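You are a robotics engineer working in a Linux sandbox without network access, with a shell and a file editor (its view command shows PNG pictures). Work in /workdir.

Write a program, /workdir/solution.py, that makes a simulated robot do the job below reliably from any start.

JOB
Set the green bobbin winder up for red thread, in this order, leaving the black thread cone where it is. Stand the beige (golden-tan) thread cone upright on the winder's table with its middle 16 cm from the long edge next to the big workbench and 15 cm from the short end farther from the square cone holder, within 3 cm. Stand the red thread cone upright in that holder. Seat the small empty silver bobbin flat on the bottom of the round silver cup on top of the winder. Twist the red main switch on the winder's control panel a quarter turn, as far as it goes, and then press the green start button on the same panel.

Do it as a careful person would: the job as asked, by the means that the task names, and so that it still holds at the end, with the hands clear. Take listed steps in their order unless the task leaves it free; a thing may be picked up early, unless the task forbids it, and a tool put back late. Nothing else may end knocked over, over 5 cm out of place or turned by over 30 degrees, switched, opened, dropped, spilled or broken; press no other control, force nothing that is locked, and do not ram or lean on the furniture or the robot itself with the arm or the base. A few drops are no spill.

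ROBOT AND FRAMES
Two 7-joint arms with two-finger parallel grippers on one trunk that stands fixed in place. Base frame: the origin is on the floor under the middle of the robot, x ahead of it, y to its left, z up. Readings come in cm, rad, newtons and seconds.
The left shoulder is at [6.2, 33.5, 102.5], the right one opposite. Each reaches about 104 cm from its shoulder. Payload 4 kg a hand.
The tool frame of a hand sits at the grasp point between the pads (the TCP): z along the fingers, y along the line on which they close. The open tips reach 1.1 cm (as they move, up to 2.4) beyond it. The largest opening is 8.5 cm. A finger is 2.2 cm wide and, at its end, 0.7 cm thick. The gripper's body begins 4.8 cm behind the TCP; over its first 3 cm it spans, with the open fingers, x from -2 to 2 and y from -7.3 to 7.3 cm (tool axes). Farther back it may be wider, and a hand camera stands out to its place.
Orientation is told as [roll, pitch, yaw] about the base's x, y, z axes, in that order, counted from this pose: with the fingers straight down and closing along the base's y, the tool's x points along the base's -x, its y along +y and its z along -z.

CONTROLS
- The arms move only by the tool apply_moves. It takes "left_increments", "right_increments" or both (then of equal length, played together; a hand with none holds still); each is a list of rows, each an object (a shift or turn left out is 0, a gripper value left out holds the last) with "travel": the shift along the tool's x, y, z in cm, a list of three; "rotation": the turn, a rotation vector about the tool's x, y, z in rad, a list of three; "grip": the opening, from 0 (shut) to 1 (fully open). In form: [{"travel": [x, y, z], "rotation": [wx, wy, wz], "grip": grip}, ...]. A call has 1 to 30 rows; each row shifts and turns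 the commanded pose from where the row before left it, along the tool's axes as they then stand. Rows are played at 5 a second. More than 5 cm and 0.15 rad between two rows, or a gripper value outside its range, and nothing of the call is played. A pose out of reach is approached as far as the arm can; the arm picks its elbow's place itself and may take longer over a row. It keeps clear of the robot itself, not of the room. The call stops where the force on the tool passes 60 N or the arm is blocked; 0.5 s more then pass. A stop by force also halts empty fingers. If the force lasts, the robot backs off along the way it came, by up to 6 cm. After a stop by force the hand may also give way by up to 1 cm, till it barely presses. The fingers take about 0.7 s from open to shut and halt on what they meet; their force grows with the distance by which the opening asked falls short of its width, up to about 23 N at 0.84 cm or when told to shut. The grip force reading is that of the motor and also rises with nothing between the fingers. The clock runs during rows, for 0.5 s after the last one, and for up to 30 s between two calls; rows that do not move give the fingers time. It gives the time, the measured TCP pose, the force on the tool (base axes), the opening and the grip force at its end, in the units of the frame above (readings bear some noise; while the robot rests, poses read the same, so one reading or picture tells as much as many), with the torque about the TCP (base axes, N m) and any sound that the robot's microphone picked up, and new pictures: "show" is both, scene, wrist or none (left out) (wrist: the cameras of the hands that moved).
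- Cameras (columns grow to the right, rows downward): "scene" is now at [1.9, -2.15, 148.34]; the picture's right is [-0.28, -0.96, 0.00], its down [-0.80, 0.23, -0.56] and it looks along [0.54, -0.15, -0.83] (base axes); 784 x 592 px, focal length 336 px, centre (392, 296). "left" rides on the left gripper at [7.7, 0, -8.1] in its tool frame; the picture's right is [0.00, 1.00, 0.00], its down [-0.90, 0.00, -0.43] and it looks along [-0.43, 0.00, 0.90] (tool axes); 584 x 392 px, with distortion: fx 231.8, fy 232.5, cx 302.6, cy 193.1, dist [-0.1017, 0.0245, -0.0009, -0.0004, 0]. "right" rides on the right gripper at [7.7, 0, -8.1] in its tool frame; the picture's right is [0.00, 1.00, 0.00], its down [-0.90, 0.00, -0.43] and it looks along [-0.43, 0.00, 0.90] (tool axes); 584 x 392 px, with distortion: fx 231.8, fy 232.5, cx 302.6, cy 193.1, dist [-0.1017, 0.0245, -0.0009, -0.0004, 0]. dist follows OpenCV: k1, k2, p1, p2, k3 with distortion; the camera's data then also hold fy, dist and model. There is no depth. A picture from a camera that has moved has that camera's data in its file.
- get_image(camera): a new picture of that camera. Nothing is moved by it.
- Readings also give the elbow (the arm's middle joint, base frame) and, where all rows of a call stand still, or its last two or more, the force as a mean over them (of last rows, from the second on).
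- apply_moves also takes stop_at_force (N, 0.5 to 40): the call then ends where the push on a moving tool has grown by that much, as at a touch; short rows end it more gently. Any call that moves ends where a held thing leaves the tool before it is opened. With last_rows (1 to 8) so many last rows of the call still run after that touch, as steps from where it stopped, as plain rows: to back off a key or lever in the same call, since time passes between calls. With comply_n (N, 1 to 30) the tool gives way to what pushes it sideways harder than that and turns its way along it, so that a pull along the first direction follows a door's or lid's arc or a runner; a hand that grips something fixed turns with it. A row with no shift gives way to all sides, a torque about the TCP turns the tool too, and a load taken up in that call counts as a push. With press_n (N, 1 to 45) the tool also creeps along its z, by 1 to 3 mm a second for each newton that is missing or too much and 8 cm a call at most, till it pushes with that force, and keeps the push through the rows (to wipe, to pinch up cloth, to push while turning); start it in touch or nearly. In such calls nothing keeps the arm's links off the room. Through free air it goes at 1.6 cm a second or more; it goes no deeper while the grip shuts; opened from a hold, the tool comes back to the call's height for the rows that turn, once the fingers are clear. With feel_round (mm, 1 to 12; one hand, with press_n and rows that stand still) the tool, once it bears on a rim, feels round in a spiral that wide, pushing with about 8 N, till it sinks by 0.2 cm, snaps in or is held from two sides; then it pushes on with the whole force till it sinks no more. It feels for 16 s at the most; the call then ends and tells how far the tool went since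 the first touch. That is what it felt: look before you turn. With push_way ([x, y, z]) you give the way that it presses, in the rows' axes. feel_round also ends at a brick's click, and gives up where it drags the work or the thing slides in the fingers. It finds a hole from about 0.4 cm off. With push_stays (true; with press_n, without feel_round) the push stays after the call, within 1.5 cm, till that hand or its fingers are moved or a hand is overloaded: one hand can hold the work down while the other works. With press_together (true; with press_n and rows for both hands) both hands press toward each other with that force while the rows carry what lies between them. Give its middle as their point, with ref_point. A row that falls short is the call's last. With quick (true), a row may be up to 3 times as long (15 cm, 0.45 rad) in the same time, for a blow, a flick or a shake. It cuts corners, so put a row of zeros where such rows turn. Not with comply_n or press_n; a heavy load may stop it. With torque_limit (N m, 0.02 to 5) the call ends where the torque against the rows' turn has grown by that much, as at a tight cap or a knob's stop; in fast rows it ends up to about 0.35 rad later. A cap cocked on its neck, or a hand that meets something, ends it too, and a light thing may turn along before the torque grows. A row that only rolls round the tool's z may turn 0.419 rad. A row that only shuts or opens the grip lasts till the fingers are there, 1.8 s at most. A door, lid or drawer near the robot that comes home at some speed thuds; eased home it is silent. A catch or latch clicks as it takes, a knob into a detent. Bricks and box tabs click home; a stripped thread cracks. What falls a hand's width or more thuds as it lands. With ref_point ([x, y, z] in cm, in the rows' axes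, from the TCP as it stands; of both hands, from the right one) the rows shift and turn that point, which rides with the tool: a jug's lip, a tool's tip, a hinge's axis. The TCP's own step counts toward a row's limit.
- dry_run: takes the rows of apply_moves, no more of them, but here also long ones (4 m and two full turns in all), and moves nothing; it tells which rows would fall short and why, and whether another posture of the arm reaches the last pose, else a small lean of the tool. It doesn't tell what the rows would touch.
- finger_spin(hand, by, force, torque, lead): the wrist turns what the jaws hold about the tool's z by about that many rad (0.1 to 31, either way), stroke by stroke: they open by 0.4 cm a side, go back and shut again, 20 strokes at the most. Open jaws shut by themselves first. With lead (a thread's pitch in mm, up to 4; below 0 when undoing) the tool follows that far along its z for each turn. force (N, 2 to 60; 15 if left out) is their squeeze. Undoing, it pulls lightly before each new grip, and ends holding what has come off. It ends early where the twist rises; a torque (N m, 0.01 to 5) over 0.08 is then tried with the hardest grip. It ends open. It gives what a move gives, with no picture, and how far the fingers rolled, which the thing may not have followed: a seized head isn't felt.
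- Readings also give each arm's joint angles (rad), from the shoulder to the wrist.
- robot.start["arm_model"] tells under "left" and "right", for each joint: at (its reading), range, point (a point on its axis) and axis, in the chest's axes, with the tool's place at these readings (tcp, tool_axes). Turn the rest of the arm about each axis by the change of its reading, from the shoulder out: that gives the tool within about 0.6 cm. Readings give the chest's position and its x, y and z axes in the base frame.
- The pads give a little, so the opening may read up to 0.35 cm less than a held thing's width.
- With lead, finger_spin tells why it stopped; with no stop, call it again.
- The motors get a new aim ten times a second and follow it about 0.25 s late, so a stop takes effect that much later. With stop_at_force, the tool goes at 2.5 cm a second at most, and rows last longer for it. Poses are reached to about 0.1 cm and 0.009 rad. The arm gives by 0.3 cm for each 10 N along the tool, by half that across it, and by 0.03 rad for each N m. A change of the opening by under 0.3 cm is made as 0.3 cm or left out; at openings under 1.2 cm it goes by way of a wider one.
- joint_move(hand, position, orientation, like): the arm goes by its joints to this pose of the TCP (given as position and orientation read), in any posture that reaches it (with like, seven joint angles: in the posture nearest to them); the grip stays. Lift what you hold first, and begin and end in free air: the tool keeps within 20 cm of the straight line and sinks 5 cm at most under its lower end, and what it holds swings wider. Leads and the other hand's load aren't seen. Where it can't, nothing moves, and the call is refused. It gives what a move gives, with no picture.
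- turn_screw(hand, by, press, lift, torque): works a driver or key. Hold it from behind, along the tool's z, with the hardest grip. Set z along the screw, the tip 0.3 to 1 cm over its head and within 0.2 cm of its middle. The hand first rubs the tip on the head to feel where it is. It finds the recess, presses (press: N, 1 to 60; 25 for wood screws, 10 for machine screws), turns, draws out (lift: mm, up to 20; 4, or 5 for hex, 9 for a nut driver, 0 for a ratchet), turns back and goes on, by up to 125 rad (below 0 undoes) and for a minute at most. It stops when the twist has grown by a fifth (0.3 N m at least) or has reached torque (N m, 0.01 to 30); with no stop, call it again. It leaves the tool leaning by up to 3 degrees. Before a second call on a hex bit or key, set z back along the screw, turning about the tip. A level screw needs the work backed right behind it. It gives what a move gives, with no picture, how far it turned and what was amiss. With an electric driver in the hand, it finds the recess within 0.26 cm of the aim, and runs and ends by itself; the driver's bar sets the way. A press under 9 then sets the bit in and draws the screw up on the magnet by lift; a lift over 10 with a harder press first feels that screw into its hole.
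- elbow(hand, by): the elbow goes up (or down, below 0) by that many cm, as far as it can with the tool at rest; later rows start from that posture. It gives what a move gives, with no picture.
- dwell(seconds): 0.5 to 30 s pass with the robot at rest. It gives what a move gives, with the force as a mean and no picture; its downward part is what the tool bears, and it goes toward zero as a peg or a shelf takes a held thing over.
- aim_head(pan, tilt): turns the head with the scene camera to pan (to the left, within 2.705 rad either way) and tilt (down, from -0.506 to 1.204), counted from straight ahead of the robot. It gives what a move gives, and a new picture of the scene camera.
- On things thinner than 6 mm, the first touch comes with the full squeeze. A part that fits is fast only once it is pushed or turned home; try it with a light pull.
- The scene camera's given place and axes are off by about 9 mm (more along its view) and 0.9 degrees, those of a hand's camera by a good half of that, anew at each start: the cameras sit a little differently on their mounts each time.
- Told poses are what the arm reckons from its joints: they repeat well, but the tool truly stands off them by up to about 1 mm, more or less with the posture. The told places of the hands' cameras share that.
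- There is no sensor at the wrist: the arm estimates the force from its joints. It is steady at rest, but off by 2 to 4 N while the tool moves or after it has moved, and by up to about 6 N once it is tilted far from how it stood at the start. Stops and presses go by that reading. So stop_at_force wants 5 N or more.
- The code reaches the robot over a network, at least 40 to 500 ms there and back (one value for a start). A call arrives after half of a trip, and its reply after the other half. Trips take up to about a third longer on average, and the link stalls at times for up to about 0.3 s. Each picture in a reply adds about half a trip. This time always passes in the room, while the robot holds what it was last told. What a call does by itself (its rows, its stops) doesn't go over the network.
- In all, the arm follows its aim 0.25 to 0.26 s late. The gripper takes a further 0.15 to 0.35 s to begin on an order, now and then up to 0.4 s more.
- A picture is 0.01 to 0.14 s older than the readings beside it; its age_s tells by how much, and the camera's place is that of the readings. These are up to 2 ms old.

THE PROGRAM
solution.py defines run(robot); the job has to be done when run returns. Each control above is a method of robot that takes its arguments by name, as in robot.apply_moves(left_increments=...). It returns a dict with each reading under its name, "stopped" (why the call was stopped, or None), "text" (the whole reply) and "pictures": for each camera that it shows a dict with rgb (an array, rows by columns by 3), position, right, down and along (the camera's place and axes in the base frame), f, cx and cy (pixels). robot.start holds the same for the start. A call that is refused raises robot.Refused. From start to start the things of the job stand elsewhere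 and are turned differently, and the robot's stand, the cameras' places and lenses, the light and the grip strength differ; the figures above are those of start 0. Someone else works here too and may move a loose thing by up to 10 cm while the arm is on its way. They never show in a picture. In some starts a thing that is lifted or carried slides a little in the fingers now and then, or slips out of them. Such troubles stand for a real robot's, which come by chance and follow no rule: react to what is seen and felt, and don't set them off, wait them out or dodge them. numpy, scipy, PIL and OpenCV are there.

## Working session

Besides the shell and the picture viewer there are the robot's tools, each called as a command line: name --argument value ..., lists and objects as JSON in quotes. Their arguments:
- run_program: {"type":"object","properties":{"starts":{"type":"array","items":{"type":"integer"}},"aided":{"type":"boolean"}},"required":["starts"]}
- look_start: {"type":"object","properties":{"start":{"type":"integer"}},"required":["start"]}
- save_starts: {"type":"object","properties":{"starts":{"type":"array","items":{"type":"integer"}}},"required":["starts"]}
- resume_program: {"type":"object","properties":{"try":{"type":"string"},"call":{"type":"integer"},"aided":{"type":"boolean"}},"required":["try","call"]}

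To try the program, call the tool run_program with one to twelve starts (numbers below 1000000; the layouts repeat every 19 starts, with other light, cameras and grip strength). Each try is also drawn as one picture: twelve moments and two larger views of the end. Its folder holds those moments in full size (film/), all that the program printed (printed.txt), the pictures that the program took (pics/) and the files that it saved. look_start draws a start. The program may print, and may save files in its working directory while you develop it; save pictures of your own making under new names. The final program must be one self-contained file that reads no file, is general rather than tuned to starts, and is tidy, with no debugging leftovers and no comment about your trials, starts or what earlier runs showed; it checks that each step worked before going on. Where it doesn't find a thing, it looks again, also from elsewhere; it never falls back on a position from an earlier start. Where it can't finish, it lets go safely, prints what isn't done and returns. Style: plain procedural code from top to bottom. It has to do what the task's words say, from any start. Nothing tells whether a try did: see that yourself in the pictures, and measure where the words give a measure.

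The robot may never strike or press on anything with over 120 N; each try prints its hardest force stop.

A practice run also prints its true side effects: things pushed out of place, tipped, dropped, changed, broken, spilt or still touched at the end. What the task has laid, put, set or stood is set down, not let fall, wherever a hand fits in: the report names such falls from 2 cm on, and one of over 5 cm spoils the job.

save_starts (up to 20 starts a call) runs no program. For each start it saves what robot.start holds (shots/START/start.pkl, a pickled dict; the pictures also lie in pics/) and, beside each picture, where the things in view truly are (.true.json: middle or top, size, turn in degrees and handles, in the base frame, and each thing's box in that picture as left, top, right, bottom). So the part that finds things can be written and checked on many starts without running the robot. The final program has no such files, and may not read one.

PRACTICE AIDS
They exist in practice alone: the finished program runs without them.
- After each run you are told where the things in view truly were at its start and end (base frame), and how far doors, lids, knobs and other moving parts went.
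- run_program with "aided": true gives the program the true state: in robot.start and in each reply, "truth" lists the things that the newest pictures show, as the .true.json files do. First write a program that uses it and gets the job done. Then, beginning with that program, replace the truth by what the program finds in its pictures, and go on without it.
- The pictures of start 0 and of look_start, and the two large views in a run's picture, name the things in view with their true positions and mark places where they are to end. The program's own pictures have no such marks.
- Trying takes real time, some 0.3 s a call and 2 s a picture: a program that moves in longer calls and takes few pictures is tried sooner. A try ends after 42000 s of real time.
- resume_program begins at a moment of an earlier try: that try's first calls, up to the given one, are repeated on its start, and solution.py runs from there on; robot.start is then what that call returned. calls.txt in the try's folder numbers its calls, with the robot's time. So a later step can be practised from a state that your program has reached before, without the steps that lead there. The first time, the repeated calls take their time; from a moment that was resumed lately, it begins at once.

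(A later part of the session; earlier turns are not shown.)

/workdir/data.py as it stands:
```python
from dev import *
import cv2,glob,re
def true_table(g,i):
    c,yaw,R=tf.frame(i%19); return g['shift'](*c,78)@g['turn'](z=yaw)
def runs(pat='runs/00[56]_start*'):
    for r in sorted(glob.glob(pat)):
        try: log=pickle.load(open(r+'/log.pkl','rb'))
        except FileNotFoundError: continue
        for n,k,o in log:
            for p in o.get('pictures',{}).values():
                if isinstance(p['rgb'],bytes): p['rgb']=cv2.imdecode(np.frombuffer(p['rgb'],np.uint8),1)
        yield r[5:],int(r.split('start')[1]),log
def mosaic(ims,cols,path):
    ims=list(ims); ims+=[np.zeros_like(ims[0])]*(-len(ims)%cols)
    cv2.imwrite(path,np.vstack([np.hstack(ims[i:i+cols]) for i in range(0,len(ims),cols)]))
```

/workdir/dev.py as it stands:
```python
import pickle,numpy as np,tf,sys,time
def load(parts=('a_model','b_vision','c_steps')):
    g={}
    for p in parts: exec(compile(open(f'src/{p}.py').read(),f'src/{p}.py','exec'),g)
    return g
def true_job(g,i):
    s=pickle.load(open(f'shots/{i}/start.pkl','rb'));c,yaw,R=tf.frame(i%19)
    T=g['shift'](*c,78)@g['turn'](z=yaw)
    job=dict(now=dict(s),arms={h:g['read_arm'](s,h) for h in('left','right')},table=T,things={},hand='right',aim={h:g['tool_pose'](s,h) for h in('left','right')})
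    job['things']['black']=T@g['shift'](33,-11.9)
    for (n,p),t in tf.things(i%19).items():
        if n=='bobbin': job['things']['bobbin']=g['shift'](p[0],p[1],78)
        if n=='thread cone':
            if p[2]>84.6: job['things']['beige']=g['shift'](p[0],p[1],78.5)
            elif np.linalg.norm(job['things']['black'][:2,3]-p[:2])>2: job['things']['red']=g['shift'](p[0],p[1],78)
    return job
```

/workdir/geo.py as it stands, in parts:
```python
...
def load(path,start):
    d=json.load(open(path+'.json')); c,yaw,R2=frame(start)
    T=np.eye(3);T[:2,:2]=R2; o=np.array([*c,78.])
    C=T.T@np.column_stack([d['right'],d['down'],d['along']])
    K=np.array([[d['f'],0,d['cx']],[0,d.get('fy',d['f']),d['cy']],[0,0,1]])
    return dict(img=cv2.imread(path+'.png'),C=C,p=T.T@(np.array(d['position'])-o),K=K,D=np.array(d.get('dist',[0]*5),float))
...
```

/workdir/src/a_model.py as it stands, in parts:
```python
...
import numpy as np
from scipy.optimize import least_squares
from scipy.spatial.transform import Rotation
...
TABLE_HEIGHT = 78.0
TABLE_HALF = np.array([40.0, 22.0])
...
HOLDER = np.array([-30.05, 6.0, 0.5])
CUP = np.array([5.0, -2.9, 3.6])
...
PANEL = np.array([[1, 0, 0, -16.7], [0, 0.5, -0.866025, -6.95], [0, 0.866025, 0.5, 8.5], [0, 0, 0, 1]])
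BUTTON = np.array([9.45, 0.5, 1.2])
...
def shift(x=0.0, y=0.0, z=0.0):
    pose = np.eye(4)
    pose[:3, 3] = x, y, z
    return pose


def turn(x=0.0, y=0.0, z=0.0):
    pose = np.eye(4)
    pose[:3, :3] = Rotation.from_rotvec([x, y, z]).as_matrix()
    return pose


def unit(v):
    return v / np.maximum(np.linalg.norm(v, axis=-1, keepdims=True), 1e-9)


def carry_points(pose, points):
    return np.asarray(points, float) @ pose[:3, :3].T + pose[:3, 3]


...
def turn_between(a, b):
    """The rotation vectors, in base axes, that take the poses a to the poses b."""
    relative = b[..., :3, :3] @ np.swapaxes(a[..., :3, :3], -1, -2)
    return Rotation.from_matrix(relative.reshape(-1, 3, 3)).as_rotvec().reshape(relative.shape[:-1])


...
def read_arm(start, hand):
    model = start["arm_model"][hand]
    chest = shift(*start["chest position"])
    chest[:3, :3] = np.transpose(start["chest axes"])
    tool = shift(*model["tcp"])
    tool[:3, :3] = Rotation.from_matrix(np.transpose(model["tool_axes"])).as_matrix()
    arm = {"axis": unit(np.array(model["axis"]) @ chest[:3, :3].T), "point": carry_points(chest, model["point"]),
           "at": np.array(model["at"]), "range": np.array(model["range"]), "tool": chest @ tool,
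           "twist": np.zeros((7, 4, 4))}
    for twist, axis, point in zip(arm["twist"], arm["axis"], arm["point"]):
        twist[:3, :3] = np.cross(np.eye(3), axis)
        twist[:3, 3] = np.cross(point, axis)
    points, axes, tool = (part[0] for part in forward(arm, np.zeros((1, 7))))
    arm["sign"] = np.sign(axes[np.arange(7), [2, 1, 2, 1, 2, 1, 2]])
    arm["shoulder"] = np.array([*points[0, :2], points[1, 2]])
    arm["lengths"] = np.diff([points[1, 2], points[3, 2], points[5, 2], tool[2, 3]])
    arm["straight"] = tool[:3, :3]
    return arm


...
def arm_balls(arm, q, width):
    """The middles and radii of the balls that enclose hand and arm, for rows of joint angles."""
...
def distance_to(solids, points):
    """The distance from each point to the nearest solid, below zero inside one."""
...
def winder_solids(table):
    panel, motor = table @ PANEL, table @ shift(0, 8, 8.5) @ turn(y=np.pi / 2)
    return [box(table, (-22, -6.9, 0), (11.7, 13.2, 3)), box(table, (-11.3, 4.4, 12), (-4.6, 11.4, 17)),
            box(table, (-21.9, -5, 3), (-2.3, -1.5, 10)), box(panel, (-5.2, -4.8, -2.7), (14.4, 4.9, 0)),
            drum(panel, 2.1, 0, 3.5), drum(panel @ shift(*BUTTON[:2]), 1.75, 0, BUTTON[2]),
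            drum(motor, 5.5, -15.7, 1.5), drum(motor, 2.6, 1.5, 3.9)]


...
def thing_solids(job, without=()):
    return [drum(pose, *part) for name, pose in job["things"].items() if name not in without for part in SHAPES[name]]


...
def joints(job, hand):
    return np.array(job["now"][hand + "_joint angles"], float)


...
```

```bash
cd /workdir; cat > src/b_vision.py <<'E'


# ---------------------------------------------------------------- pictures

# Ranges of hue (degrees), saturation and brightness in a picture that is balanced for white.
ANY = (-999, 999)
COLOURS = {"red": ((-18, 16), (0.5, 9), (0.14, 9)), "beige": ((22, 43), (0.38, 0.78), (0.2, 9)),
           "yellow": ((32, 56), (0.7, 9), (0.25, 9)), "green": ((112, 162), (0.5, 9), (0.15, 9)),
           "olive": ((45, 110), (0.11, 0.52), (0.12, 0.85)), "black": (ANY, (-9, 0.6), (-9, 0.27)),
           "pale": (ANY, (-9, 0.22), (0.7, 9))}


def colour_maps(rgb):
    """For each colour, how surely each pixel has it, from 0 to 1."""
    hsv = cv2.cvtColor(cv2.GaussianBlur(rgb, (0, 0), 0.7), cv2.COLOR_RGB2HSV)
    hsv[..., 0] = (hsv[..., 0] + 60) % 360 - 60
    maps = {}
    for colour, ranges in COLOURS.items():
        low, high = np.float32(ranges).T
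        maps[colour] = np.clip(0.5 + np.minimum(hsv - low, high - hsv) / np.float32([8, 0.14, 0.14]), 0, 1).min(2)
    maps["silver"] = 1 - maps["olive"]
    return maps


def take_view(job, camera):
    """A new picture without distortion, with its colours, its camera's pose and where the robot hides the room."""
    picture = job["robot"].get_image(camera=camera)["pictures"][camera]
    rgb = np.float32(picture["rgb"])
    darkest = rgb.min(2)
    white = job["whites"].setdefault(camera, rgb[darkest >= np.percentile(darkest, 88)].mean(0))
    lens = np.array([[picture["f"], 0, picture["cx"]], [0, picture.get("fy", picture["f"]), picture["cy"]], [0, 0, 1]])
    wider = lens + [[0, 0, 32], [0, 0, 20], [0, 0, 0]]
    size = (rgb.shape[1] + 64, rgb.shape[0] + 40)
    sources = cv2.initUndistortRectifyMap(lens, np.float64(picture.get("dist", [0] * 5)), None, wider, size, cv2.CV_32F)
    told = shift(*picture["position"])
    told[:3, :3] = np.transpose([picture["right"], picture["down"], picture["along"]])
    view = {"camera": camera, "told": told, "lens": wider,
            "rgb": cv2.remap(rgb / white, *sources, cv2.INTER_LINEAR, borderMode=cv2.BORDER_REPLICATE)}
    view.update(colour_maps(view["rgb"]))

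    columns, rows = np.meshgrid(np.arange(0.5, size[0], 2), np.arange(0.5, size[1], 2))
    rays = unit(np.dstack([columns, rows, np.ones_like(rows)]) @ np.linalg.inv(wider).T)
    free = np.ones(rows.shape, bool)
    for hand, arm in job["arms"].items():
        middles, radii = arm_balls(arm, joints(job, hand)[None], job["now"][hand + "_width"])
        for middle, radius in zip(carry_points(np.linalg.inv(camera_pose(job, view)), middles[0]), radii + 0.5):
            if middle @ middle > (radius + 2) ** 2:
                free &= rays @ middle < np.sqrt(middle @ middle - radius ** 2)
    view["free"] = cv2.resize(np.float32(free), size) * cv2.remap(np.ones_like(darkest), *sources, cv2.INTER_LINEAR)
    return view


def camera_pose(job, view):
    return view["told"] @ job["mounts"][view["camera"]]


def project(job, view, points):
    seen = carry_points(np.linalg.inv(camera_pose(job, view)), points) @ view["lens"].T
    return np.where(seen[..., 2:] > 1, seen[..., :2] / np.maximum(seen[..., 2:], 1), -999)


def sample(image, pixels):
    return map_coordinates(image, [pixels[..., 1], pixels[..., 0]], order=1)


def in_sight(job, view, points, without=()):
    """Which of the points the picture shows, with neither the robot, the winder nor a loose thing in front."""
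    rays = unit(camera_pose(job, view)[:3, 3] - points)
    gaps = distance_to(winder_solids(job["table"]) + thing_solids(job, without),
                       points + np.arange(1.2, 40, 1.2)[:, None, None] * rays)
    return (gaps.min(0) > 0) & (sample(view["free"], project(job, view, points)) > 0.9)


# ---------------------------------------------------------------- matching shapes

def rings(*circles):
    """Points on circles about z, each given as (radius, height)."""
    angles = np.linspace(0, 2 * np.pi, 32, endpoint=False)
    return np.array([(r * np.cos(a), r * np.sin(a), z) for r, z in circles for a in angles])


def lattice(*axes):
    return np.stack(np.meshgrid(*axes, indexing="ij"), -1).reshape(-1, len(axes)).astype(float)


def flat_poses(rows):
    """Poses for rows of x, y and a turn about z."""
    poses = np.tile(np.eye(4), (len(rows), 1, 1))
    poses[:, :3, :3] = Rotation.from_rotvec(rows * [0, 0, 1]).as_matrix()
    poses[:, :2, 3] = rows[:, :2]
    return poses


def spread(poses, points):
    """The points as carried by each of the poses."""
    return points @ np.swapaxes(poses[:, :3, :3], 1, 2) + poses[:, None, :3, 3]


# The colour of each part, and points whose hull is its outline.
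THREAD = rings((3.4, 0.6), (2.5, 10.8))
LOOKS = {"beige": ("beige", THREAD), "red": ("red", THREAD), "black": ("black", THREAD),
         "bobbin": (None, rings((1.25, 0.0), (1.25, 1.4))), "cup": ("silver", rings((3.45, -0.3), (3.5, 0.5))),
         "plate": ("yellow", lattice((-3, 3), (-3, 3), (0.1,))), "button": ("green", rings((1.25, -0.4), (1.2, 0))),
         "holder": ("black", lattice((-6, 6), (-6, 6), (-0.5, 1.0)))}
LANDMARKS = {"plate": PANEL, "button": PANEL @ shift(*BUTTON), "cup": shift(*CUP), "holder": shift(*HOLDER)}


def outline(job, view, name, pose):
    """Of 60 points around a part's outline, those in sight: in its own frame, with their normals in the picture."""
    corners = LOOKS[name][1]
    pixels = project(job, view, carry_points(pose, corners))
    if (pixels == -999).any():
        return np.zeros((0, 3)), np.zeros((0, 2))
    hull = cv2.convexHull(np.float32(pixels), returnPoints=False)[:, 0]
    hull = np.r_[hull, hull[0]]
    sides = np.diff(pixels[hull], axis=0)
    lengths = np.r_[0, np.cumsum(np.linalg.norm(sides, axis=1))]
    places = (np.arange(60) + 0.5) / 60 * lengths[-1]
    points = np.transpose([np.interp(places, lengths, axis) for axis in corners[hull].T])
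    normals = unit(sides[np.searchsorted(lengths, places) - 1, ::-1] * [1, -1])
    seen = in_sight(job, view, carry_points(pose, points), [name])
    return points[seen], normals[seen]


def edge_strength(view, colour, pixels, normals, blur):
    """How clearly the colour ends at these pixels, up to 1. Bare metal (no colour) may show as any kind of edge."""
    def drop(image, ways):
        return sum(weight * (sample(image, pixels - far * blur * ways) - sample(image, pixels + far * blur * ways))
                   for far, weight in ((0.5, 0.24), (1.0, 0.34), (1.5, 0.27), (2.0, 0.15)))

    if colour:
        return drop(view[colour], normals)
    grey = view["rgb"][..., 1]
    across, along = drop(grey, normals), drop(grey, normals[:, ::-1] * [1, -1])
    return (across ** 2 - along ** 2) / (across ** 2 + along ** 2 + (0.01 + 0.07 * sample(grey, pixels)) ** 2)


def match(job, views, name, pose, reach, axes=np.eye(3), turning=False):
    """Shift a part by up to about reach along the first two axes till its outline fits the pictures best.

    Gives the fit (1 is perfect), the pose, and how many whole outlines' worth of it were in sight.
    """
    step = reach / 3
    while True:
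        frame = shift(*carry_points(pose, LOOKS[name][1].mean(0)))
        frame[:3, :3] = axes
        steps = step * np.arange(-3, 4)
        turns = steps[1:-1] / np.ptp(LOOKS[name][1], axis=0).max() * 2 if turning else [0]
        poses = frame @ flat_poses(lattice(steps, steps, turns)) @ np.linalg.inv(frame) @ pose
        strengths = []
        for view in views:
            points, normals = outline(job, view, name, pose)
            scale = view["lens"][0, 0] / np.linalg.norm(frame[:3, 3] - view["told"][:3, 3])
            blur = max(1.1, scale * max(0.7 * step, 0.05 if name == "bobbin" else 0.13))
            strengths.append(edge_strength(view, LOOKS[name][0], project(job, view, spread(poses, points)), normals, blur))
        strengths = np.concatenate(strengths, 1)
        if strengths.shape[1] < 20:
            return 0.0, pose, 0.0
        pose = poses[strengths.mean(1).argmax()]
        if step < 0.04:
            return strengths.mean(1).max(), pose, strengths.shape[1] / 60
        step /= 2.5


# ---------------------------------------------------------------- finding the winder

def rough_table(job, view):
    """The table's pose that best explains the colours in a picture, and how well it does, up to 1."""
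    body = lattice(np.arange(-20, 12, 3), np.arange(-6, 13, 3), np.arange(2, 16, 4))
    top = lattice(np.linspace(-38, 38, 14), np.linspace(-20, 20, 9), (0,))
    winder = winder_solids(np.eye(4))
    parts = [("olive", 0.45, body[distance_to(winder, body) < -0.5]), ("pale", 0.35, top[distance_to(winder, top) > 2]),
             ("black", 0.15, HOLDER + rings((5.3, 0))[::2]), ("red", 0.05, carry_points(PANEL, rings((0.7, 1.5))[::8]))]

    def fits(rows):
        poses = shift(z=TABLE_HEIGHT) @ flat_poses(rows)
        return sum(weight * sample(view[colour], project(job, view, spread(poses, points))).mean(1)
                   for colour, weight, points in parts)

    places = lattice(np.arange(-60, 130, 4), np.arange(-130, 130, 4), (TABLE_HEIGHT + 5,))
    around = places[:, None] + lattice(np.arange(-9, 10, 3), np.arange(-9, 10, 3), (0,))
    near_pale = sample(view["pale"], project(job, view, places[:, None] + rings((19, -5)))).mean(1)
    likely = np.argsort(-sample(view["olive"], project(job, view, around)).mean(1) * (0.2 + near_pale))[:80]
    rows = (places[likely, None] * [1, 1, 0] + lattice([0], [0], np.radians(np.arange(0, 360, 10)))).reshape(-1, 3)
    for step in (1.5, 0.6, 0.25):
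        rows = rows[fits(rows).argmax()] + step * lattice(*[np.arange(-3, 4)] * 3) * [1, 1, 0.03]
    return fits(rows).max(), shift(z=TABLE_HEIGHT) @ flat_poses(rows)[fits(rows).argmax()]


def fit_table(job):
    """Fit the table's pose, and how each camera sits on its mount, to all sightings of the landmarks."""
    cameras = list(job["mounts"])

    def unpack(x):
        mounts = {camera: shift(*part[:3]) @ turn(*part[3:]) for camera, part in zip(cameras, x[3:].reshape(-1, 6))}
        return job["table"] @ flat_poses(x[None, :3])[0], mounts

    doubts = np.r_[5, 5, 0.1, np.outer([2 if camera == "scene" else 1 for camera in cameras], [0.4] * 3 + [0.008] * 3).ravel()]

    def misses(x):
        table, mounts = unpack(x * doubts)
        rows = [x]
        for camera, told, point, ray in job["sightings"]:
            seen = carry_points(np.linalg.inv(told @ mounts[camera]) @ table, point)
            rows.append(np.cross(seen, ray) / (0.05 + 0.002 * np.linalg.norm(seen)))
        return np.concatenate(rows)

    job["table"], job["mounts"] = unpack(least_squares(misses, np.zeros(len(doubts)), loss="soft_l1", f_scale=2).x * doubts)


def sight_landmarks(job, view, reach):
    """Correct the table's pose by the landmarks that the picture shows within reach of their places. Gives their number."""
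    earlier = job["sightings"]
    for within in (reach, 0.8):
        new, eye = [], camera_pose(job, view)
        for name, place in LANDMARKS.items():
            fit, pose, seen = match(job, [view], name, job["table"] @ place, within, eye[:3, :3])
            if fit > 0.6 and seen > 0.7:
                new.append((view["camera"], view["told"], place[:3, 3], unit((np.linalg.inv(eye) @ pose)[:3, 3])))
        job["sightings"] = earlier + new
        fit_table(job)
    return len(new)
E
sed -i 's/^from scipy.optimize import least_squares/from scipy.ndimage import map_coordinates\nfrom scipy.optimize import least_squares/' src/a_model.py
cat >> data.py <<'E'
class Fake:
    def get_image(s,camera): return s.reply
def new_job(g,start):
    return dict(robot=Fake(),now=start,things={},hand='right',arms={h:g['read_arm'](start,h) for h in('left','right')},whites={},sightings=[],mounts={c:np.eye(4) for c in('scene','left','right')})
def views_of(g,job,log):
    for i,(n,k,o) in enumerate(log):
        if n=='get_image':
            job['robot'].reply=o; yield i,g['take_view'](job,k['camera']),o.get('truth',[])
        else: job['now']=o
def err(T,U):
    D=np.linalg.inv(T)@U; return np.round([D[0,3],D[1,3],np.degrees(np.arctan2(D[1,0],D[0,0]))],2)
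def bgr(view): return np.ascontiguousarray(np.uint8(np.clip(view['rgb'][...,::-1]*210,0,255)))
E
cat > v1.py <<'E'
from data import *
g=load(['a_model','b_vision']);globals().update(g)
for i in range(19):
    s=pickle.load(open(f'shots/{i}/start.pkl','rb'));job=new_job(g,s);job['robot'].reply=s;t=time.time()
    v=take_view(job,'scene');t1=time.time();f,job['table']=rough_table(job,v);t2=time.time()
    o=f"{i} {f:.2f} {err(true_table(g,i),job['table'])} "
    for n,P in LANDMARKS.items():
        ft,p,seen=match(job,[v],n,job['table']@P,2,v['told'][:3,:3]);o+=f' {n} {ft:.2f}/{seen:.1f}'
    n=sight_landmarks(job,v,2)
    print(o,n,err(true_table(g,i),job['table']),np.round([t1-t,t2-t1,time.time()-t2],1))
E
OMP_NUM_THREADS=1 python3 v1.py
```

```text
0 0.79 [1.79 0.02 1.04]  plate 0.57/0.8 button 0.68/1.0 cup 0.67/0.8 holder 0.39/1.0 1 [ 2.89 -0.64 -0.22] [0.3 0.1 0.1]
1 0.71 [  -9.48   -1.65 -145.07]  plate 0.00/0.0 button 0.00/1.0 cup 0.08/1.0 holder 0.00/0.0 0 [  -9.48   -1.65 -145.07] [0.2 0.1 0.1]
2 0.84 [-0.07  1.15 -0.13]  plate 0.52/0.8 button 0.77/1.0 cup 0.74/0.7 holder 0.41/1.0 1 [-0.76  0.84 -0.2 ] [0.2 0.1 0.1]
3 0.79 [ 0.26 -1.3  -1.47]  plate 0.55/0.8 button 0.89/0.5 cup 0.56/0.7 holder 0.35/1.0 1 [ 0.53 -0.96 -1.49] [0.2 0.1 0.1]
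4 0.81 [1.01 0.26 0.34]  plate 0.00/0.0 button 0.45/0.6 cup 0.71/0.8 holder 0.35/1.0 0 [1.49 0.98 0.45] [0.2 0.1 0.1]
5 0.85 [0.66 1.86 1.63]  plate 0.00/0.0 button 0.78/0.9 cup 0.67/0.7 holder 0.39/1.0 2 [0.44 2.06 1.07] [0.2 0.1 0.1]
6 0.84 [ 0.79 -1.05 -1.86]  plate 0.08/0.8 button 0.35/0.9 cup 0.65/0.8 holder 0.39/1.0 0 [ 1.62 -0.9  -1.78] [0.2 0.1 0.1]
7 0.74 [ 0.76 -1.7   1.14]  plate 0.68/0.8 button 0.92/1.0 cup 0.76/1.0 holder 0.41/0.7 3 [ 0.04 -0.86  0.35] [0.2 0.1 0.1]
8 0.76 [1.27 1.06 0.86]  plate 0.02/0.8 button 0.00/1.0 cup 0.71/0.6 holder 0.29/1.0 0 [1.27 1.06 0.86] [0.2 0.1 0.1]
9 0.80 [ 0.45 -0.94  0.48]  plate 0.00/0.0 button 0.38/0.6 cup 0.80/0.7 holder 0.45/1.0 0 [ 0.45 -0.94  0.48] [0.2 0.1 0.1]
10 0.75 [ 1.97  0.25 -1.93]  plate 0.54/0.8 button 0.84/0.9 cup 0.69/0.7 holder 0.37/1.0 2 [-0.07  0.47 -1.11] [0.2 0.1 0.1]
11 0.82 [-1.94  1.05  0.52]  plate 0.00/0.0 button 0.63/0.5 cup 0.80/0.7 holder 0.45/1.0 1 [-2.26  1.66  0.55] [0.2 0.1 0.1]
12 0.81 [ 1.21 -0.87  0.18]  plate 0.49/0.8 button 0.59/1.0 cup 0.70/0.7 holder 0.34/1.0 0 [ 1.21 -0.87  0.18] [0.2 0.1 0.1]
13 0.81 [-0.28  0.11 -0.47]  plate 0.00/0.0 button 0.00/0.0 cup 0.55/0.6 holder 0.37/1.0 0 [-0.28  0.11 -0.47] [0.2 0.1 0. ]
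14 0.82 [-1.05  0.76  1.97]  plate 0.01/0.8 button 0.00/1.0 cup 0.55/0.3 holder 0.30/1.0 0 [-1.05  0.76  1.97] [0.2 0.1 0.1]
15 0.80 [ 0.41 -1.35  0.22]  plate 0.00/0.0 button 0.59/0.6 cup 0.80/0.7 holder 0.39/1.0 0 [ 0.41 -1.35  0.22] [0.2 0.1 0.1]
16 0.85 [2.21 1.35 0.19]  plate 0.54/0.8 button 0.57/1.0 cup 0.67/0.7 holder 0.42/1.0 0 [2.21 1.35 0.19] [0.2 0.1 0.1]
17 0.76 [-1.4  -1.03  1.86]  plate 0.00/0.0 button 0.00/0.0 cup 0.57/0.5 holder 0.24/1.0 0 [-1.4  -1.03  1.86] [0.2 0.1 0. ]
18 0.81 [-1.05  1.93  1.89]  plate 0.53/0.7 button 0.80/0.9 cup 0.72/0.7 holder 0.36/1.0 2 [-1.16  1.84  0.53] [0.2 0.1 0.1]
```

```bash
cd /workdir; cat >> data.py <<'E'
def paint(v):
    C=dict(red=(0,0,255),beige=(0,128,255),yellow=(0,255,255),green=(0,255,0),olive=(0,110,70),black=(255,0,0),pale=(255,255,255))
    m=sum(v[c][...,None]*np.array(k) for c,k in C.items())
    return np.uint8(np.clip(m*(0.35+0.65*v['free'][...,None]),0,255))
def draw(g,job,v,im,name,pose,col=(255,0,255),z=1):
    p,n=g['outline'](job,v,name,pose)
    for x,y in g['project'](job,v,g['carry_points'](pose,p)): cv2.circle(im,(int(round((x+.5)*z-.5)),int(round((y+.5)*z-.5))),1,col,-1)
E
cat > v2.py <<'E'
from data import *
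g=load(['a_model','b_vision']);globals().update(g)
ims=[]
for i in (1,5):
    s=pickle.load(open(f'shots/{i}/start.pkl','rb'));job=new_job(g,s);job['robot'].reply=s
    v=take_view(job,'scene');x,y=project(job,v,true_table(g,i)[:3,3]).astype(int)
    ims+=[cv2.resize(m[y-108:y+108,x-162:x+162],None,fx=2,fy=2) for m in(bgr(v),paint(v))]
for r,i,log in runs('runs/006_start1'):
    job=new_job(g,log[0][2]);job['table']=true_table(g,i)
    for k,v,tr in views_of(g,job,log):
        if k in(10,59):
            m=bgr(v)
            for n,P in LANDMARKS.items(): draw(g,job,v,m,n,job['table']@P)
            ims+=[m,paint(v)]
mosaic(ims,2,'v/a.png')
E
OMP_NUM_THREADS=1 python3 v2.py
```

```text
(no output)
```

View /workdir/v/a.png

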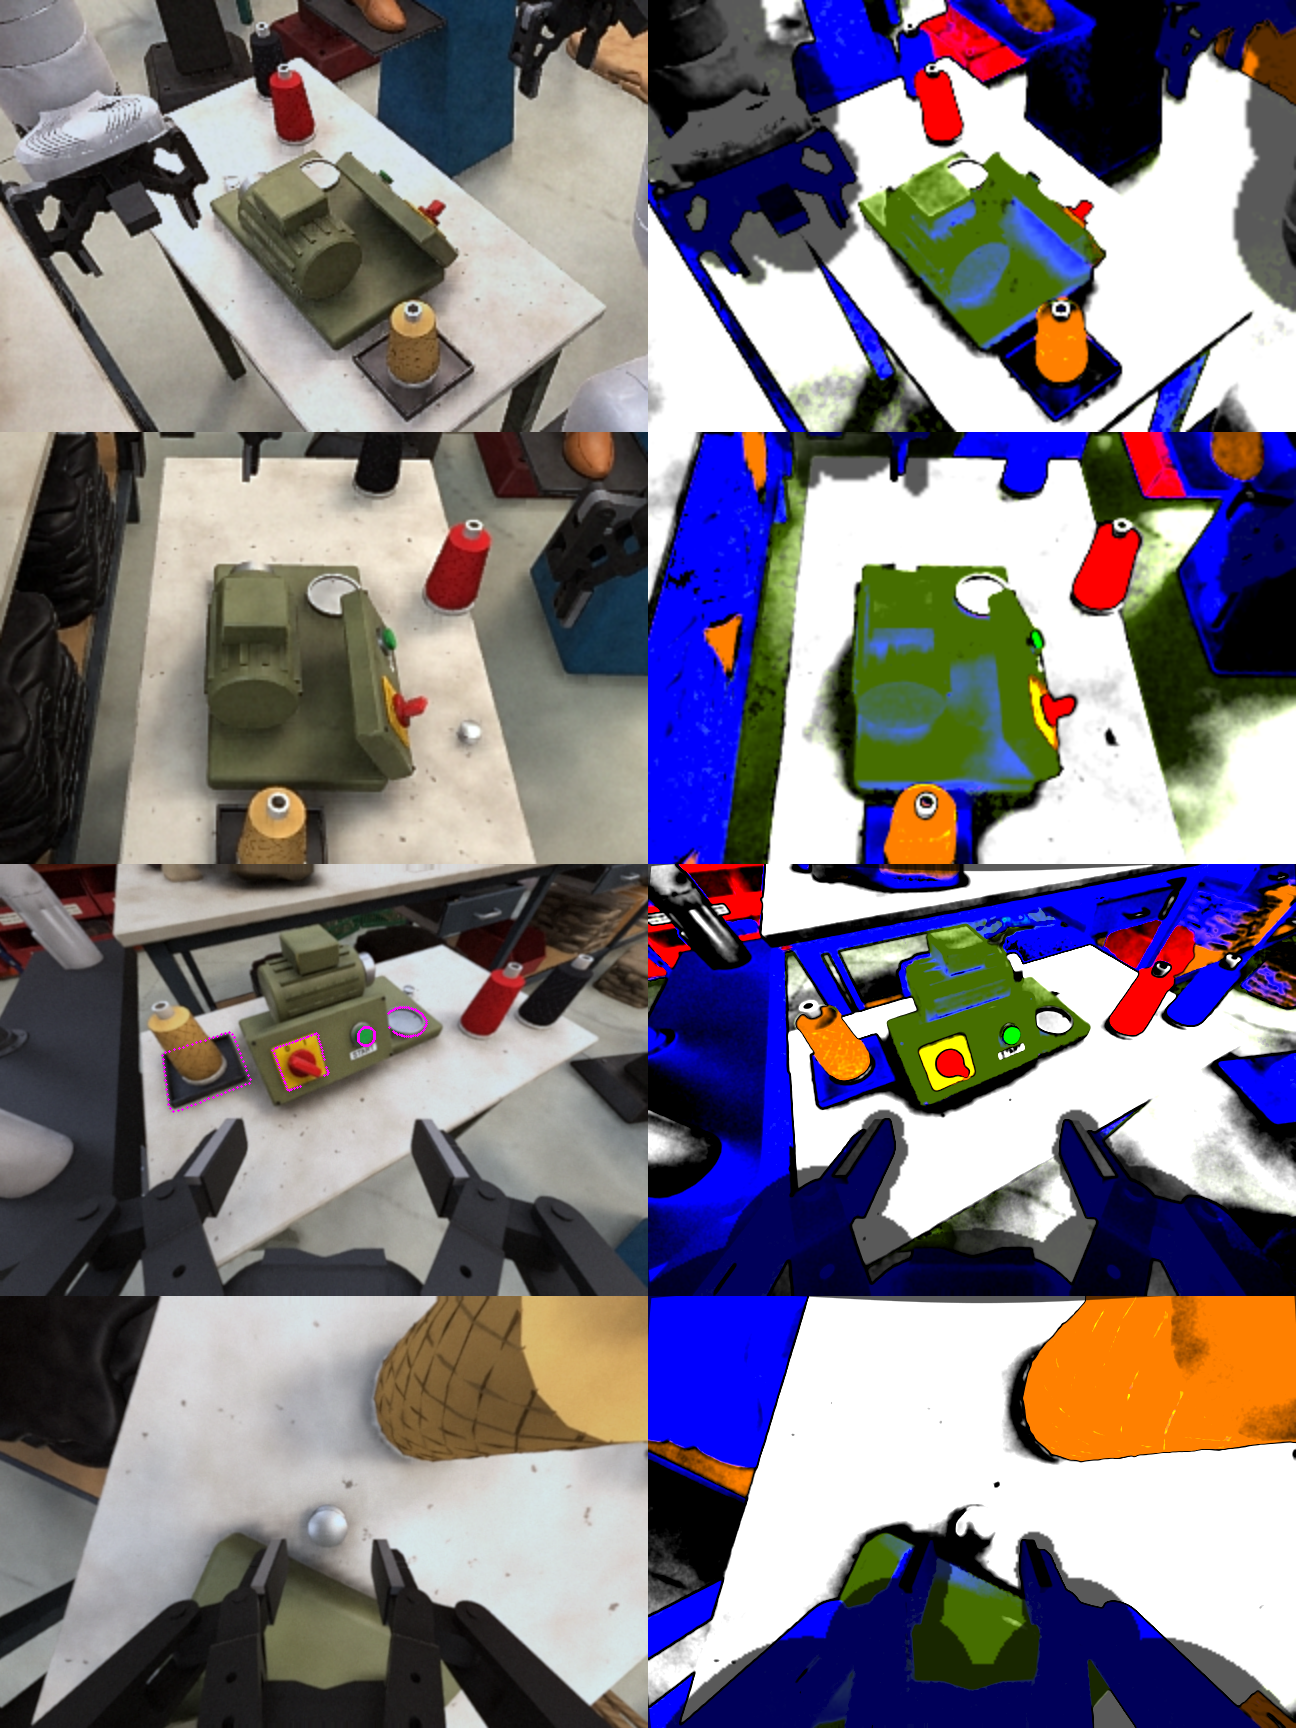

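```bash
cd /workdir; python3 - <<'E'
s=open('src/b_vision.py').read()
s=s.replace('''COLOURS = {"red": ((-18, 16), (0.5, 9), (0.14, 9)), "beige": ((22, 43), (0.38, 0.78), (0.2, 9)),
           "yellow": ((32, 56), (0.7, 9), (0.25, 9)), "green": ((112, 162), (0.5, 9), (0.15, 9)),
           "olive": ((45, 110), (0.11, 0.52), (0.12, 0.85)), "black": (ANY, (-9, 0.6), (-9, 0.27)),
           "pale": (ANY, (-9, 0.22), (0.7, 9))}''','''COLOURS = {"red": ((-18, 16), (0.5, 9), (0.19, 9)), "beige": ((22, 48), (0.28, 0.8), (0.2, 9)),
           "yellow": ((32, 60), (0.66, 9), (0.25, 9)), "green": ((112, 162), (0.5, 9), (0.15, 9)),
           "olive": ((45, 110), (0.11, 0.52), (0.12, 0.85)), "black": (ANY, (-9, 0.6), (-9, 0.2)),
           "dark": (ANY, (-9, 0.3), (-9, 0.47)), "pale": (ANY, (-9, 0.22), (0.7, 9))}''')
s=s.replace('"holder": ("black", lattice','"holder": ("dark", lattice').replace('("black", 0.15, HOLDER','("dark", 0.15, HOLDER')
s=s.replace('''    for step in (1.5, 0.6, 0.25):
        rows = rows[fits(rows).argmax()] + step * lattice(*[np.arange(-3, 4)] * 3) * [1, 1, 0.03]
''','''    for kept, step in ((200, 2.0), (100, 1.5), (40, 1.0), (10, 0.5), (5, 0.25)):
        rows = (rows[np.argsort(-fits(rows))[:kept], None] + step * lattice(*[(-1, 0, 1)] * 3) * [1, 1, 0.03]).reshape(-1, 3)
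''')
s+='''

# ---------------------------------------------------------------- finding the loose things

# How each thing lies on its side, with its middle over the origin.
CONE_ON_SIDE = shift(z=2.92) @ turn(y=np.radians(95.3)) @ shift(z=-6.4)
ON_SIDE = {"beige": CONE_ON_SIDE, "red": CONE_ON_SIDE, "black": CONE_ON_SIDE,
           "bobbin": shift(z=1.25) @ turn(y=np.pi / 2) @ shift(z=-0.7)}


def upright(pose):
    return pose[2, 2] > 0.9


def ground(places):
    """The height of what a thing stands on at these places of the table frame."""
    x, y = places[..., 0], places[..., 1]
    return np.select([np.hypot(x - CUP[0], y - CUP[1]) < 3.5, (abs(x - HOLDER[0]) < 6) & (abs(y - HOLDER[1]) < 6),
                      (-22 < x) & (x < 11.7) & (-6.9 < y) & (y < 13.2)], [CUP[2], HOLDER[2], 3.0], 0.0)


def resting_poses(job, name, step, on_side):
    """All the ways in which a thing may rest on the table or the winder, about step apart."""
    headings = np.radians(np.arange(0, 360, 20)) if on_side else [0]
    rows = lattice(*(np.arange(-half, half + 0.1, step) for half in TABLE_HALF), headings)
    poses = flat_poses(rows)
    poses[:, 2, 3] = ground(rows)
    poses = job["table"] @ poses @ (ON_SIDE[name] if on_side else np.eye(4))
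    return poses[distance_to(winder_solids(job["table"]), spread(poses, LOOKS[name][1].mean(0)[None]))[:, 0] > 0.5]


def cone_likeness(job, views, name, poses):
    """For each pose, how much more of the cone's colour lies within its outline than around it."""
    inside, around = rings((2.8, 1.5), (2.4, 6), (2, 10))[::5], rings((5.5, -1), (5.5, 6), (4.5, 13))[::5]
    total, seen = 0, 0
    for view in views:
        within, outside = (project(job, view, spread(poses, points)) for points in (inside, around))
        colour = view[name] * view["free"]
        total = total + sample(colour, within).mean(1) - 0.8 * sample(colour, outside).mean(1)
        seen = seen + sample(view["free"], within).mean(1)
    return total / (seen + 0.5)


def bobbin_likeness(job, views, poses):
    """For each pose, how much a patch of the bobbin's size stands out from the bare top as bluish, shaded metal."""
    inside, around = rings((0.4, 1.4), (0.95, 1.4), (0.95, 0.3))[::3], rings((2.3, 0), (2.9, 0))[::2]
    total, seen = 0, 0
    for view in views:
        within, outside = (project(job, view, spread(poses, points)) for points in (inside, around))
        red, green, blue = np.log(cv2.GaussianBlur(view["rgb"], (0, 0), 0.8) + 0.05).transpose(2, 0, 1)
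        plain = np.clip((green + 1.3) / 0.4, 0, 1) * np.clip((0.3 - np.abs(blue - (red + green) / 2 - 0.08)) / 0.08, 0, 1)
        bare = sample(plain * view["silver"], outside)
        tint = blue - (red + green) / 2
        bluer = np.median(sample(tint, within), 1) - (sample(tint, outside) * bare).sum(1) / (bare.sum(1) + 0.01)
        shading = np.subtract(*np.percentile(sample(green, within), (80, 20), axis=1))
        shown = in_sight(job, view, spread(poses, np.array([[0, 0, 1.4]]))[:, 0], ["bobbin"])
        weight = shown * (view["lens"][0, 0] / 6 / np.linalg.norm(poses[:, :3, 3] - view["told"][:3, 3], axis=1)).clip(0, 1)
        total = total + weight * np.tanh(bluer / 0.06) * np.tanh(shading / 0.15) * (
            sample(plain * view["silver"], within).mean(1) ** 4 * np.clip(bare.mean(1) / 0.6, 0, 1))
        seen = seen + weight
    return total / (seen + 0.3)


def candidates(job, views, name, on_side):
    poses = resting_poses(job, name, 0.6 if name == "bobbin" else 2.0 if on_side else 1.0, on_side)
    likeness = bobbin_likeness(job, views, poses) if name == "bobbin" else cone_likeness(job, views, name, poses)
    for _ in range(5):
        best = likeness.argmax()
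        yield (likeness[best],) + match(job, views, name, poses[best], 0.7 if name == "bobbin" else 1.8, turning=on_side)
        likeness[np.linalg.norm(poses[:, :3, 3] - poses[best, :3, 3], axis=1) < 3] = -9
'''
open('src/b_vision.py','w').write(s)
E
cat > v3.py <<'E'
from data import *
g=load(['a_model','b_vision']);globals().update(g)
for r,i,log in runs():
    job=new_job(g,log[0][2]);job['robot'].reply=log[0][2];T=true_table(g,i);J=true_job(g,i)
    sv=take_view(job,'scene');f,job['table']=rough_table(job,sv);sight_landmarks(job,sv,2);o=f'{r} {f:.2f} {err(T,job["table"])}';V=[]
    for k,v,tr in views_of(g,job,log):
        n=sight_landmarks(job,v,4.5 if not V else 2);V.append(v);o+=f' n{n} {err(T,job["table"])}'
        if len(V)==3: break
    M=job['mounts']['right'];print(o,M[:3,3].round(2),np.degrees(turn_between(np.eye(4),M)).round(2))
    for name in('red','beige','black','bobbin'):
        o=f'    {name}';t=time.time()
        for side in(False,True)[:1+(name!='bobbin')]:
            c=sorted(candidates(job,V,name,side),key=lambda c:-c[1]*c[0])
            o+=' |'+''.join(f'  L{l:.2f} f{f:.2f} s{s:.1f} d{np.linalg.norm((p-J["things"][name])[:2,3]):.1f}' for l,f,p,s in c[:2 if name!='bobbin' else 4])
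            if not side: job['things'][name]=c[0][2]
        print(o,round(time.time()-t,1))
E
OMP_NUM_THREADS=1 python3 v1.py | cut -c1-150; OMP_NUM_THREADS=1 python3 v3.py
```

```text
0 0.86 [ 1.73 -0.07  1.44]  plate 0.62/0.8 button 0.68/1.0 cup 0.69/0.8 holder 0.51/1.0 2 [ 2.1  -0.46  0.22] [0.3 0.2 0.1]
1 0.80 [-0.43  1.05  2.06]  plate 0.02/0.8 button 0.02/0.7 cup 0.45/0.5 holder 0.41/1.0 0 [-0.43  1.05  2.06] [0.3 0.2 0.1]
2 0.89 [-0.56  0.29 -1.47]  plate 0.00/0.0 button 0.78/0.5 cup 0.84/0.7 holder 0.50/1.0 1 [-0.65  0.45 -1.55] [0.3 0.2 0.1]
3 0.86 [ 0.16 -1.45 -1.47]  plate 0.64/0.8 button 0.89/0.5 cup 0.54/0.8 holder 0.59/1.0 1 [ 0.52 -1.35 -1.46] [0.3 0.2 0.1]
4 0.87 [0.37 1.52 2.83]  plate 0.57/0.8 button 0.50/1.0 cup 0.68/0.7 holder 0.46/1.0 0 [1.29 0.95 2.82] [0.3 0.2 0.1]
5 0.88 [1.43 2.32 0.77]  plate 0.69/0.8 button 0.77/1.0 cup 0.75/0.7 holder 0.53/1.0 3 [-0.07  2.03  0.8 ] [0.3 0.2 0.1]
6 0.87 [ 0.56 -0.78 -1.26]  plate 0.19/0.7 button 0.35/1.0 cup 0.65/0.8 holder 0.56/1.0 0 [ 1.54 -0.92 -1.2 ] [0.2 0.2 0.1]
7 0.77 [ 0.75 -1.84  1.66]  plate 0.69/0.8 button 0.92/1.0 cup 0.76/1.0 holder 0.43/0.7 3 [-0.02 -0.72  0.1 ] [0.2 0.2 0.1]
8 0.83 [0.21 1.63 1.26]  plate 0.05/0.8 button 0.00/1.0 cup 0.70/0.7 holder 0.47/1.0 0 [0.21 1.63 1.26] [0.3 0.2 0.1]
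9 0.83 [ 0.09 -0.44 -0.38]  plate 0.39/0.8 button 0.41/0.9 cup 0.77/0.7 holder 0.57/1.0 0 [ 0.09 -0.44 -0.38] [0.2 0.2 0.1]
10 0.81 [ 1.13  0.4  -1.41]  plate 0.69/0.7 button 0.83/1.0 cup 0.61/0.7 holder 0.43/1.0 3 [ 0.2   0.5  -0.43] [0.3 0.2 0.1]
11 0.88 [-1.94  1.05  0.09]  plate 0.00/0.0 button 0.64/0.5 cup 0.80/0.7 holder 0.63/1.0 1 [-2.28  1.71  0.76] [0.3 0.2 0.1]
12 0.87 [ 1.31 -0.83  0.21]  plate 0.59/0.8 button 0.59/1.0 cup 0.70/0.7 holder 0.49/1.0 0 [ 1.31 -0.83  0.21] [0.3 0.2 0.1]
13 0.85 [-0.55  0.85  0.39]  plate 0.00/0.0 button 0.35/0.5 cup 0.53/0.5 holder 0.45/1.0 0 [-0.55  0.85  0.39] [0.2 0.2 0.1]
14 0.87 [-1.14  0.92  1.02]  plate 0.02/0.7 button 0.00/1.0 cup 0.54/0.4 holder 0.43/1.0 0 [-1.14  0.92  1.02] [0.3 0.2 0.1]
15 0.84 [ 0.66 -1.51 -0.03]  plate 0.00/0.0 button 0.59/0.6 cup 0.83/0.7 holder 0.47/1.0 0 [ 0.66 -1.51 -0.03] [0.3 0.2 0.1]
16 0.87 [ 1.41  0.55 -1.67]  plate 0.66/0.7 button 0.55/1.0 cup 0.76/0.7 holder 0.53/1.0 1 [ 1.69  0.39 -1.57] [0.3 0.2 0.1]
17 0.83 [-1.05 -0.16  1.08]  plate 0.00/0.0 button 0.08/0.5 cup 0.64/0.5 holder 0.41/1.0 0 [-1.05 -0.16  1.08] [0.2 0.2 0.1]
18 0.86 [-1.05  2.08  1.77]  plate 0.65/0.8 button 0.79/1.0 cup 0.65/0.7 holder 0.45/1.0 3 [-0.1   1.63  0.92] [0.2 0.2 0.1]
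005_start0 0.86 [ 2.1  -0.46  0.22] n2 [ 0.35 -0.24 -0.1 ] n3 [ 0.14 -0.04 -0.28] n1 [ 0.09  0.16 -0.16] [-0.11 -0.09  0.18] [-0.26 -0.38 -0.01]
    red |  L0.62 f0.70 s3.0 d0.3  L0.45 f0.69 s3.0 d0.3 |  L0.54 f0.42 s3.0 d2.8  L0.50 f0.42 s3.0 d2.8 0.6
    beige |  L0.58 f0.51 s1.9 d0.4  L0.54 f0.51 s1.9 d0.4 |  L0.56 f0.43 s1.9 d2.6  L0.50 f0.44 s1.9 d2.1 0.5
    black |  L0.56 f0.63 s2.6 d0.5  L0.48 f0.62 s2.6 d0.5 |  L0.61 f0.37 s2.7 d2.9  L0.54 f0.32 s2.7 d8.1 0.5
    bobbin |  L0.85 f0.51 s2.6 d0.2  L0.48 f0.21 s1.4 d14.1  L0.40 f0.10 s1.0 d23.6  L0.46 f0.03 s3.0 d31.7 0.5
006_start1 0.80 [-0.43  1.05  2.06] n3 [-0.37  0.14  0.14] n1 [-0.16  0.29  0.13] n1 [0.06 0.49 0.15] [ 0.28 -0.31  0.13] [-0.13 -0.19 -0.04]
    red |  L0.62 f0.57 s3.0 d0.7  L0.42 f0.57 s3.0 d0.8 |  L0.50 f0.40 s3.0 d2.5  L0.47 f0.39 s3.0 d2.5 0.5
    beige |  L0.57 f0.45 s1.7 d0.8  L0.49 f0.45 s1.7 d0.8 |  L0.53 f0.41 s1.6 d2.3  L0.49 f0.35 s1.6 d1.8 0.4
    black |  L0.60 f0.50 s2.5 d1.1  L0.39 f0.50 s2.5 d1.0 |  L0.57 f0.35 s2.5 d8.3  L0.54 f0.35 s2.6 d2.7 0.5
    bobbin |  L0.59 f0.47 s2.7 d0.6  L0.40 f0.16 s3.0 d15.2  L0.29 f0.22 s3.0 d14.4  L0.31 f0.02 s3.0 d13.4 0.5
006_start12 0.87 [ 1.31 -0.83  0.21] n2 [ 0.12 -0.28 -1.03] n2 [-0.06 -0.28 -0.71] n2 [-0.07  0.14 -0.16] [ 0.03 -0.11  0.79] [-0.19 -0.36 -0.03]
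    red |  L0.60 f0.66 s3.0 d0.3  L0.45 f0.66 s3.0 d0.3 |  L0.51 f0.41 s3.0 d2.8  L0.46 f0.41 s3.0 d2.7 0.5
    beige |  L0.58 f0.52 s1.8 d0.3  L0.53 f0.52 s1.8 d0.3 |  L0.57 f0.43 s1.8 d2.7  L0.50 f0.41 s1.9 d2.3 0.4
    black |  L0.57 f0.54 s2.6 d0.6  L0.47 f0.54 s2.6 d0.6 |  L0.60 f0.37 s2.8 d2.7  L0.55 f0.32 s2.7 d8.1 0.5
    bobbin |  L0.83 f0.55 s2.6 d0.1  L0.27 f0.20 s0.6 d45.7  L0.27 f0.20 s2.4 d42.3  L0.32 f0.06 s2.8 d25.1 0.5
006_start17 0.83 [-1.05 -0.16  1.08] n2 [ 0.78 -0.03 -0.62] n2 [ 0.35 -0.17 -0.86] n1 [ 0.32 -0.17 -0.84] [-0.31  0.32  0.27] [-0.36 -0.21  0.14]
    red |  L0.65 f0.55 s2.8 d0.5  L0.49 f0.55 s2.8 d0.5 |  L0.52 f0.38 s3.0 d2.7  L0.47 f0.33 s3.0 d2.7 0.5
    beige |  L0.60 f0.59 s1.6 d0.5  L0.53 f0.59 s1.6 d0.5 |  L0.53 f0.38 s1.5 d2.9  L0.51 f0.38 s1.5 d2.5 0.4
    black |  L0.53 f0.52 s2.5 d0.4  L0.45 f0.52 s2.5 d0.4 |  L0.58 f0.39 s2.5 d2.7  L0.50 f0.32 s2.5 d8.1 0.5
    bobbin |  L0.83 f0.53 s3.0 d0.2  L0.38 f0.25 s3.0 d14.4  L0.33 f0.16 s3.0 d14.0  L0.42 f0.01 s3.0 d34.5 0.5
006_start18 0.86 [-0.1   1.63  0.92] n3 [-0.26  0.21  0.63] n2 [-0.11  0.14  0.41] n1 [0.01 0.18 0.51] [ 0.23 -0.4  -0.39] [ 0.13 -0.08  0.  ]
    red |  L0.62 f0.53 s3.0 d0.6  L0.47 f0.53 s3.0 d0.6 |  L0.54 f0.35 s3.0 d2.7  L0.54 f0.28 s3.0 d8.2 0.5
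    beige |  L0.56 f0.49 s1.8 d0.3  L0.50 f0.49 s1.8 d0.3 |  L0.42 f0.37 s1.8 d2.7  L0.43 f0.29 s1.8 d8.8 0.4
    black |  L0.58 f0.47 s2.5 d0.8  L0.38 f0.47 s2.5 d0.8 |  L0.60 f0.33 s2.5 d8.0  L0.55 f0.36 s2.5 d2.8 0.5
    bobbin |  L0.79 f0.43 s3.0 d0.2  L0.38 f0.28 s2.9 d20.4  L0.33 f0.22 s1.3 d11.0  L0.29 f0.16 s3.0 d23.8 0.5
006_start3 0.86 [ 0.52 -1.35 -1.46] n3 [-0.03  0.12  0.09] n2 [-0.14  0.1  -0.1 ] n1 [0.07 0.13 0.08] [ 0.22  0.04 -0.23] [-0.22 -0.25 -0.1 ]
    red |  L0.63 f0.64 s3.0 d0.4  L0.52 f0.64 s3.0 d0.4 |  L0.53 f0.41 s3.0 d2.7  L0.55 f0.25 s3.0 d8.0 0.5
    beige |  L0.55 f0.50 s1.8 d0.4  L0.48 f0.50 s1.8 d0.4 |  L0.41 f0.39 s1.8 d2.1  L0.43 f0.36 s1.8 d2.6 0.4
    black |  L0.28 f0.38 s1.4 d0.8  L0.31 f0.12 s2.7 d36.3 |  L0.41 f0.37 s0.7 d76.1  L0.42 f0.28 s3.0 d36.5 0.5
    bobbin |  L0.78 f0.44 s3.0 d0.1  L0.27 f0.28 s0.8 d33.0  L0.28 f0.17 s1.2 d21.1  L0.36 f0.11 s3.0 d14.4 0.5
006_start6 0.87 [ 1.54 -0.92 -1.2 ] n3 [-0.69 -0.7  -0.51] n1 [-0.34 -0.49 -0.64] n1 [-0.12 -0.11 -0.36] [ 0.29 -0.62  0.31] [ 0.22 -0.05 -0.14]
    red |  L0.64 f0.65 s3.0 d0.2  L0.49 f0.65 s3.0 d0.2 |  L0.55 f0.41 s3.0 d2.8  L0.47 f0.41 s3.0 d2.9 0.5
    beige |  L0.57 f0.60 s1.9 d0.3  L0.47 f0.60 s1.9 d0.3 |  L0.55 f0.41 s1.8 d3.2  L0.50 f0.42 s1.8 d2.6 0.4
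    black |  L0.53 f0.52 s2.6 d0.4  L0.46 f0.47 s2.6 d0.3 |  L0.59 f0.34 s2.8 d2.7  L0.52 f0.31 s2.7 d8.3 0.5
    bobbin |  L0.73 f0.46 s3.0 d0.2  L0.43 f0.22 s3.0 d4.9  L0.41 f0.16 s1.2 d33.0  L0.43 f0.08 s2.7 d17.7 0.5
006_start7 0.77 [-0.02 -0.72  0.1 ] n3 [-0.39  0.25  0.28] n3 [-0.18  0.12  0.04] n1 [-0.08  0.17  0.27] [ 0.41 -0.11 -0.44] [-0.05 -0.17  0.13]
    red |  L0.62 f0.50 s3.0 d0.6  L0.50 f0.49 s3.0 d0.3 |  L0.50 f0.35 s3.0 d2.8  L0.60 f0.28 s3.0 d8.1 0.5
    beige |  L0.55 f0.54 s2.4 d0.1  L0.43 f0.54 s2.4 d0.1 |  L0.47 f0.29 s2.4 d2.9  L0.40 f0.31 s2.4 d2.1 0.5
    black |  L0.51 f0.45 s2.0 d1.0  L0.40 f0.45 s2.0 d1.0 |  L0.51 f0.39 s2.0 d2.9  L0.45 f0.33 s2.1 d8.5 0.5
    bobbin |  L0.65 f0.56 s3.0 d0.5  L0.33 f0.30 s1.4 d42.0  L0.38 f0.17 s3.0 d15.2  L0.31 f0.18 s3.0 d12.6 0.5
006_start9 0.83 [ 0.09 -0.44 -0.38] n3 [-0.25 -0.09  0.57] n2 [-0.1   0.01  0.37] n1 [0.03 0.16 0.57] [0.18 0.03 0.39] [-0.54 -0.45  0.24]
    red |  L0.61 f0.52 s3.0 d0.8  L0.43 f0.52 s3.0 d0.8 |  L0.55 f0.39 s3.0 d2.3  L0.52 f0.29 s3.0 d8.7 0.5
    beige |  L0.57 f0.56 s1.9 d0.4  L0.47 f0.56 s1.9 d0.3 |  L0.51 f0.45 s1.8 d2.1  L0.51 f0.43 s1.9 d2.6 0.4
    black |  L0.60 f0.49 s2.7 d1.1  L0.42 f0.49 s2.7 d1.0 |  L0.58 f0.34 s2.8 d2.3  L0.57 f0.33 s2.7 d8.5 0.5
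    bobbin |  L0.47 f0.31 s2.4 d0.4  L0.32 f0.31 s2.0 d45.4  L0.39 f0.10 s3.0 d13.4  L0.31 f0.07 s3.0 d22.3 0.5
```

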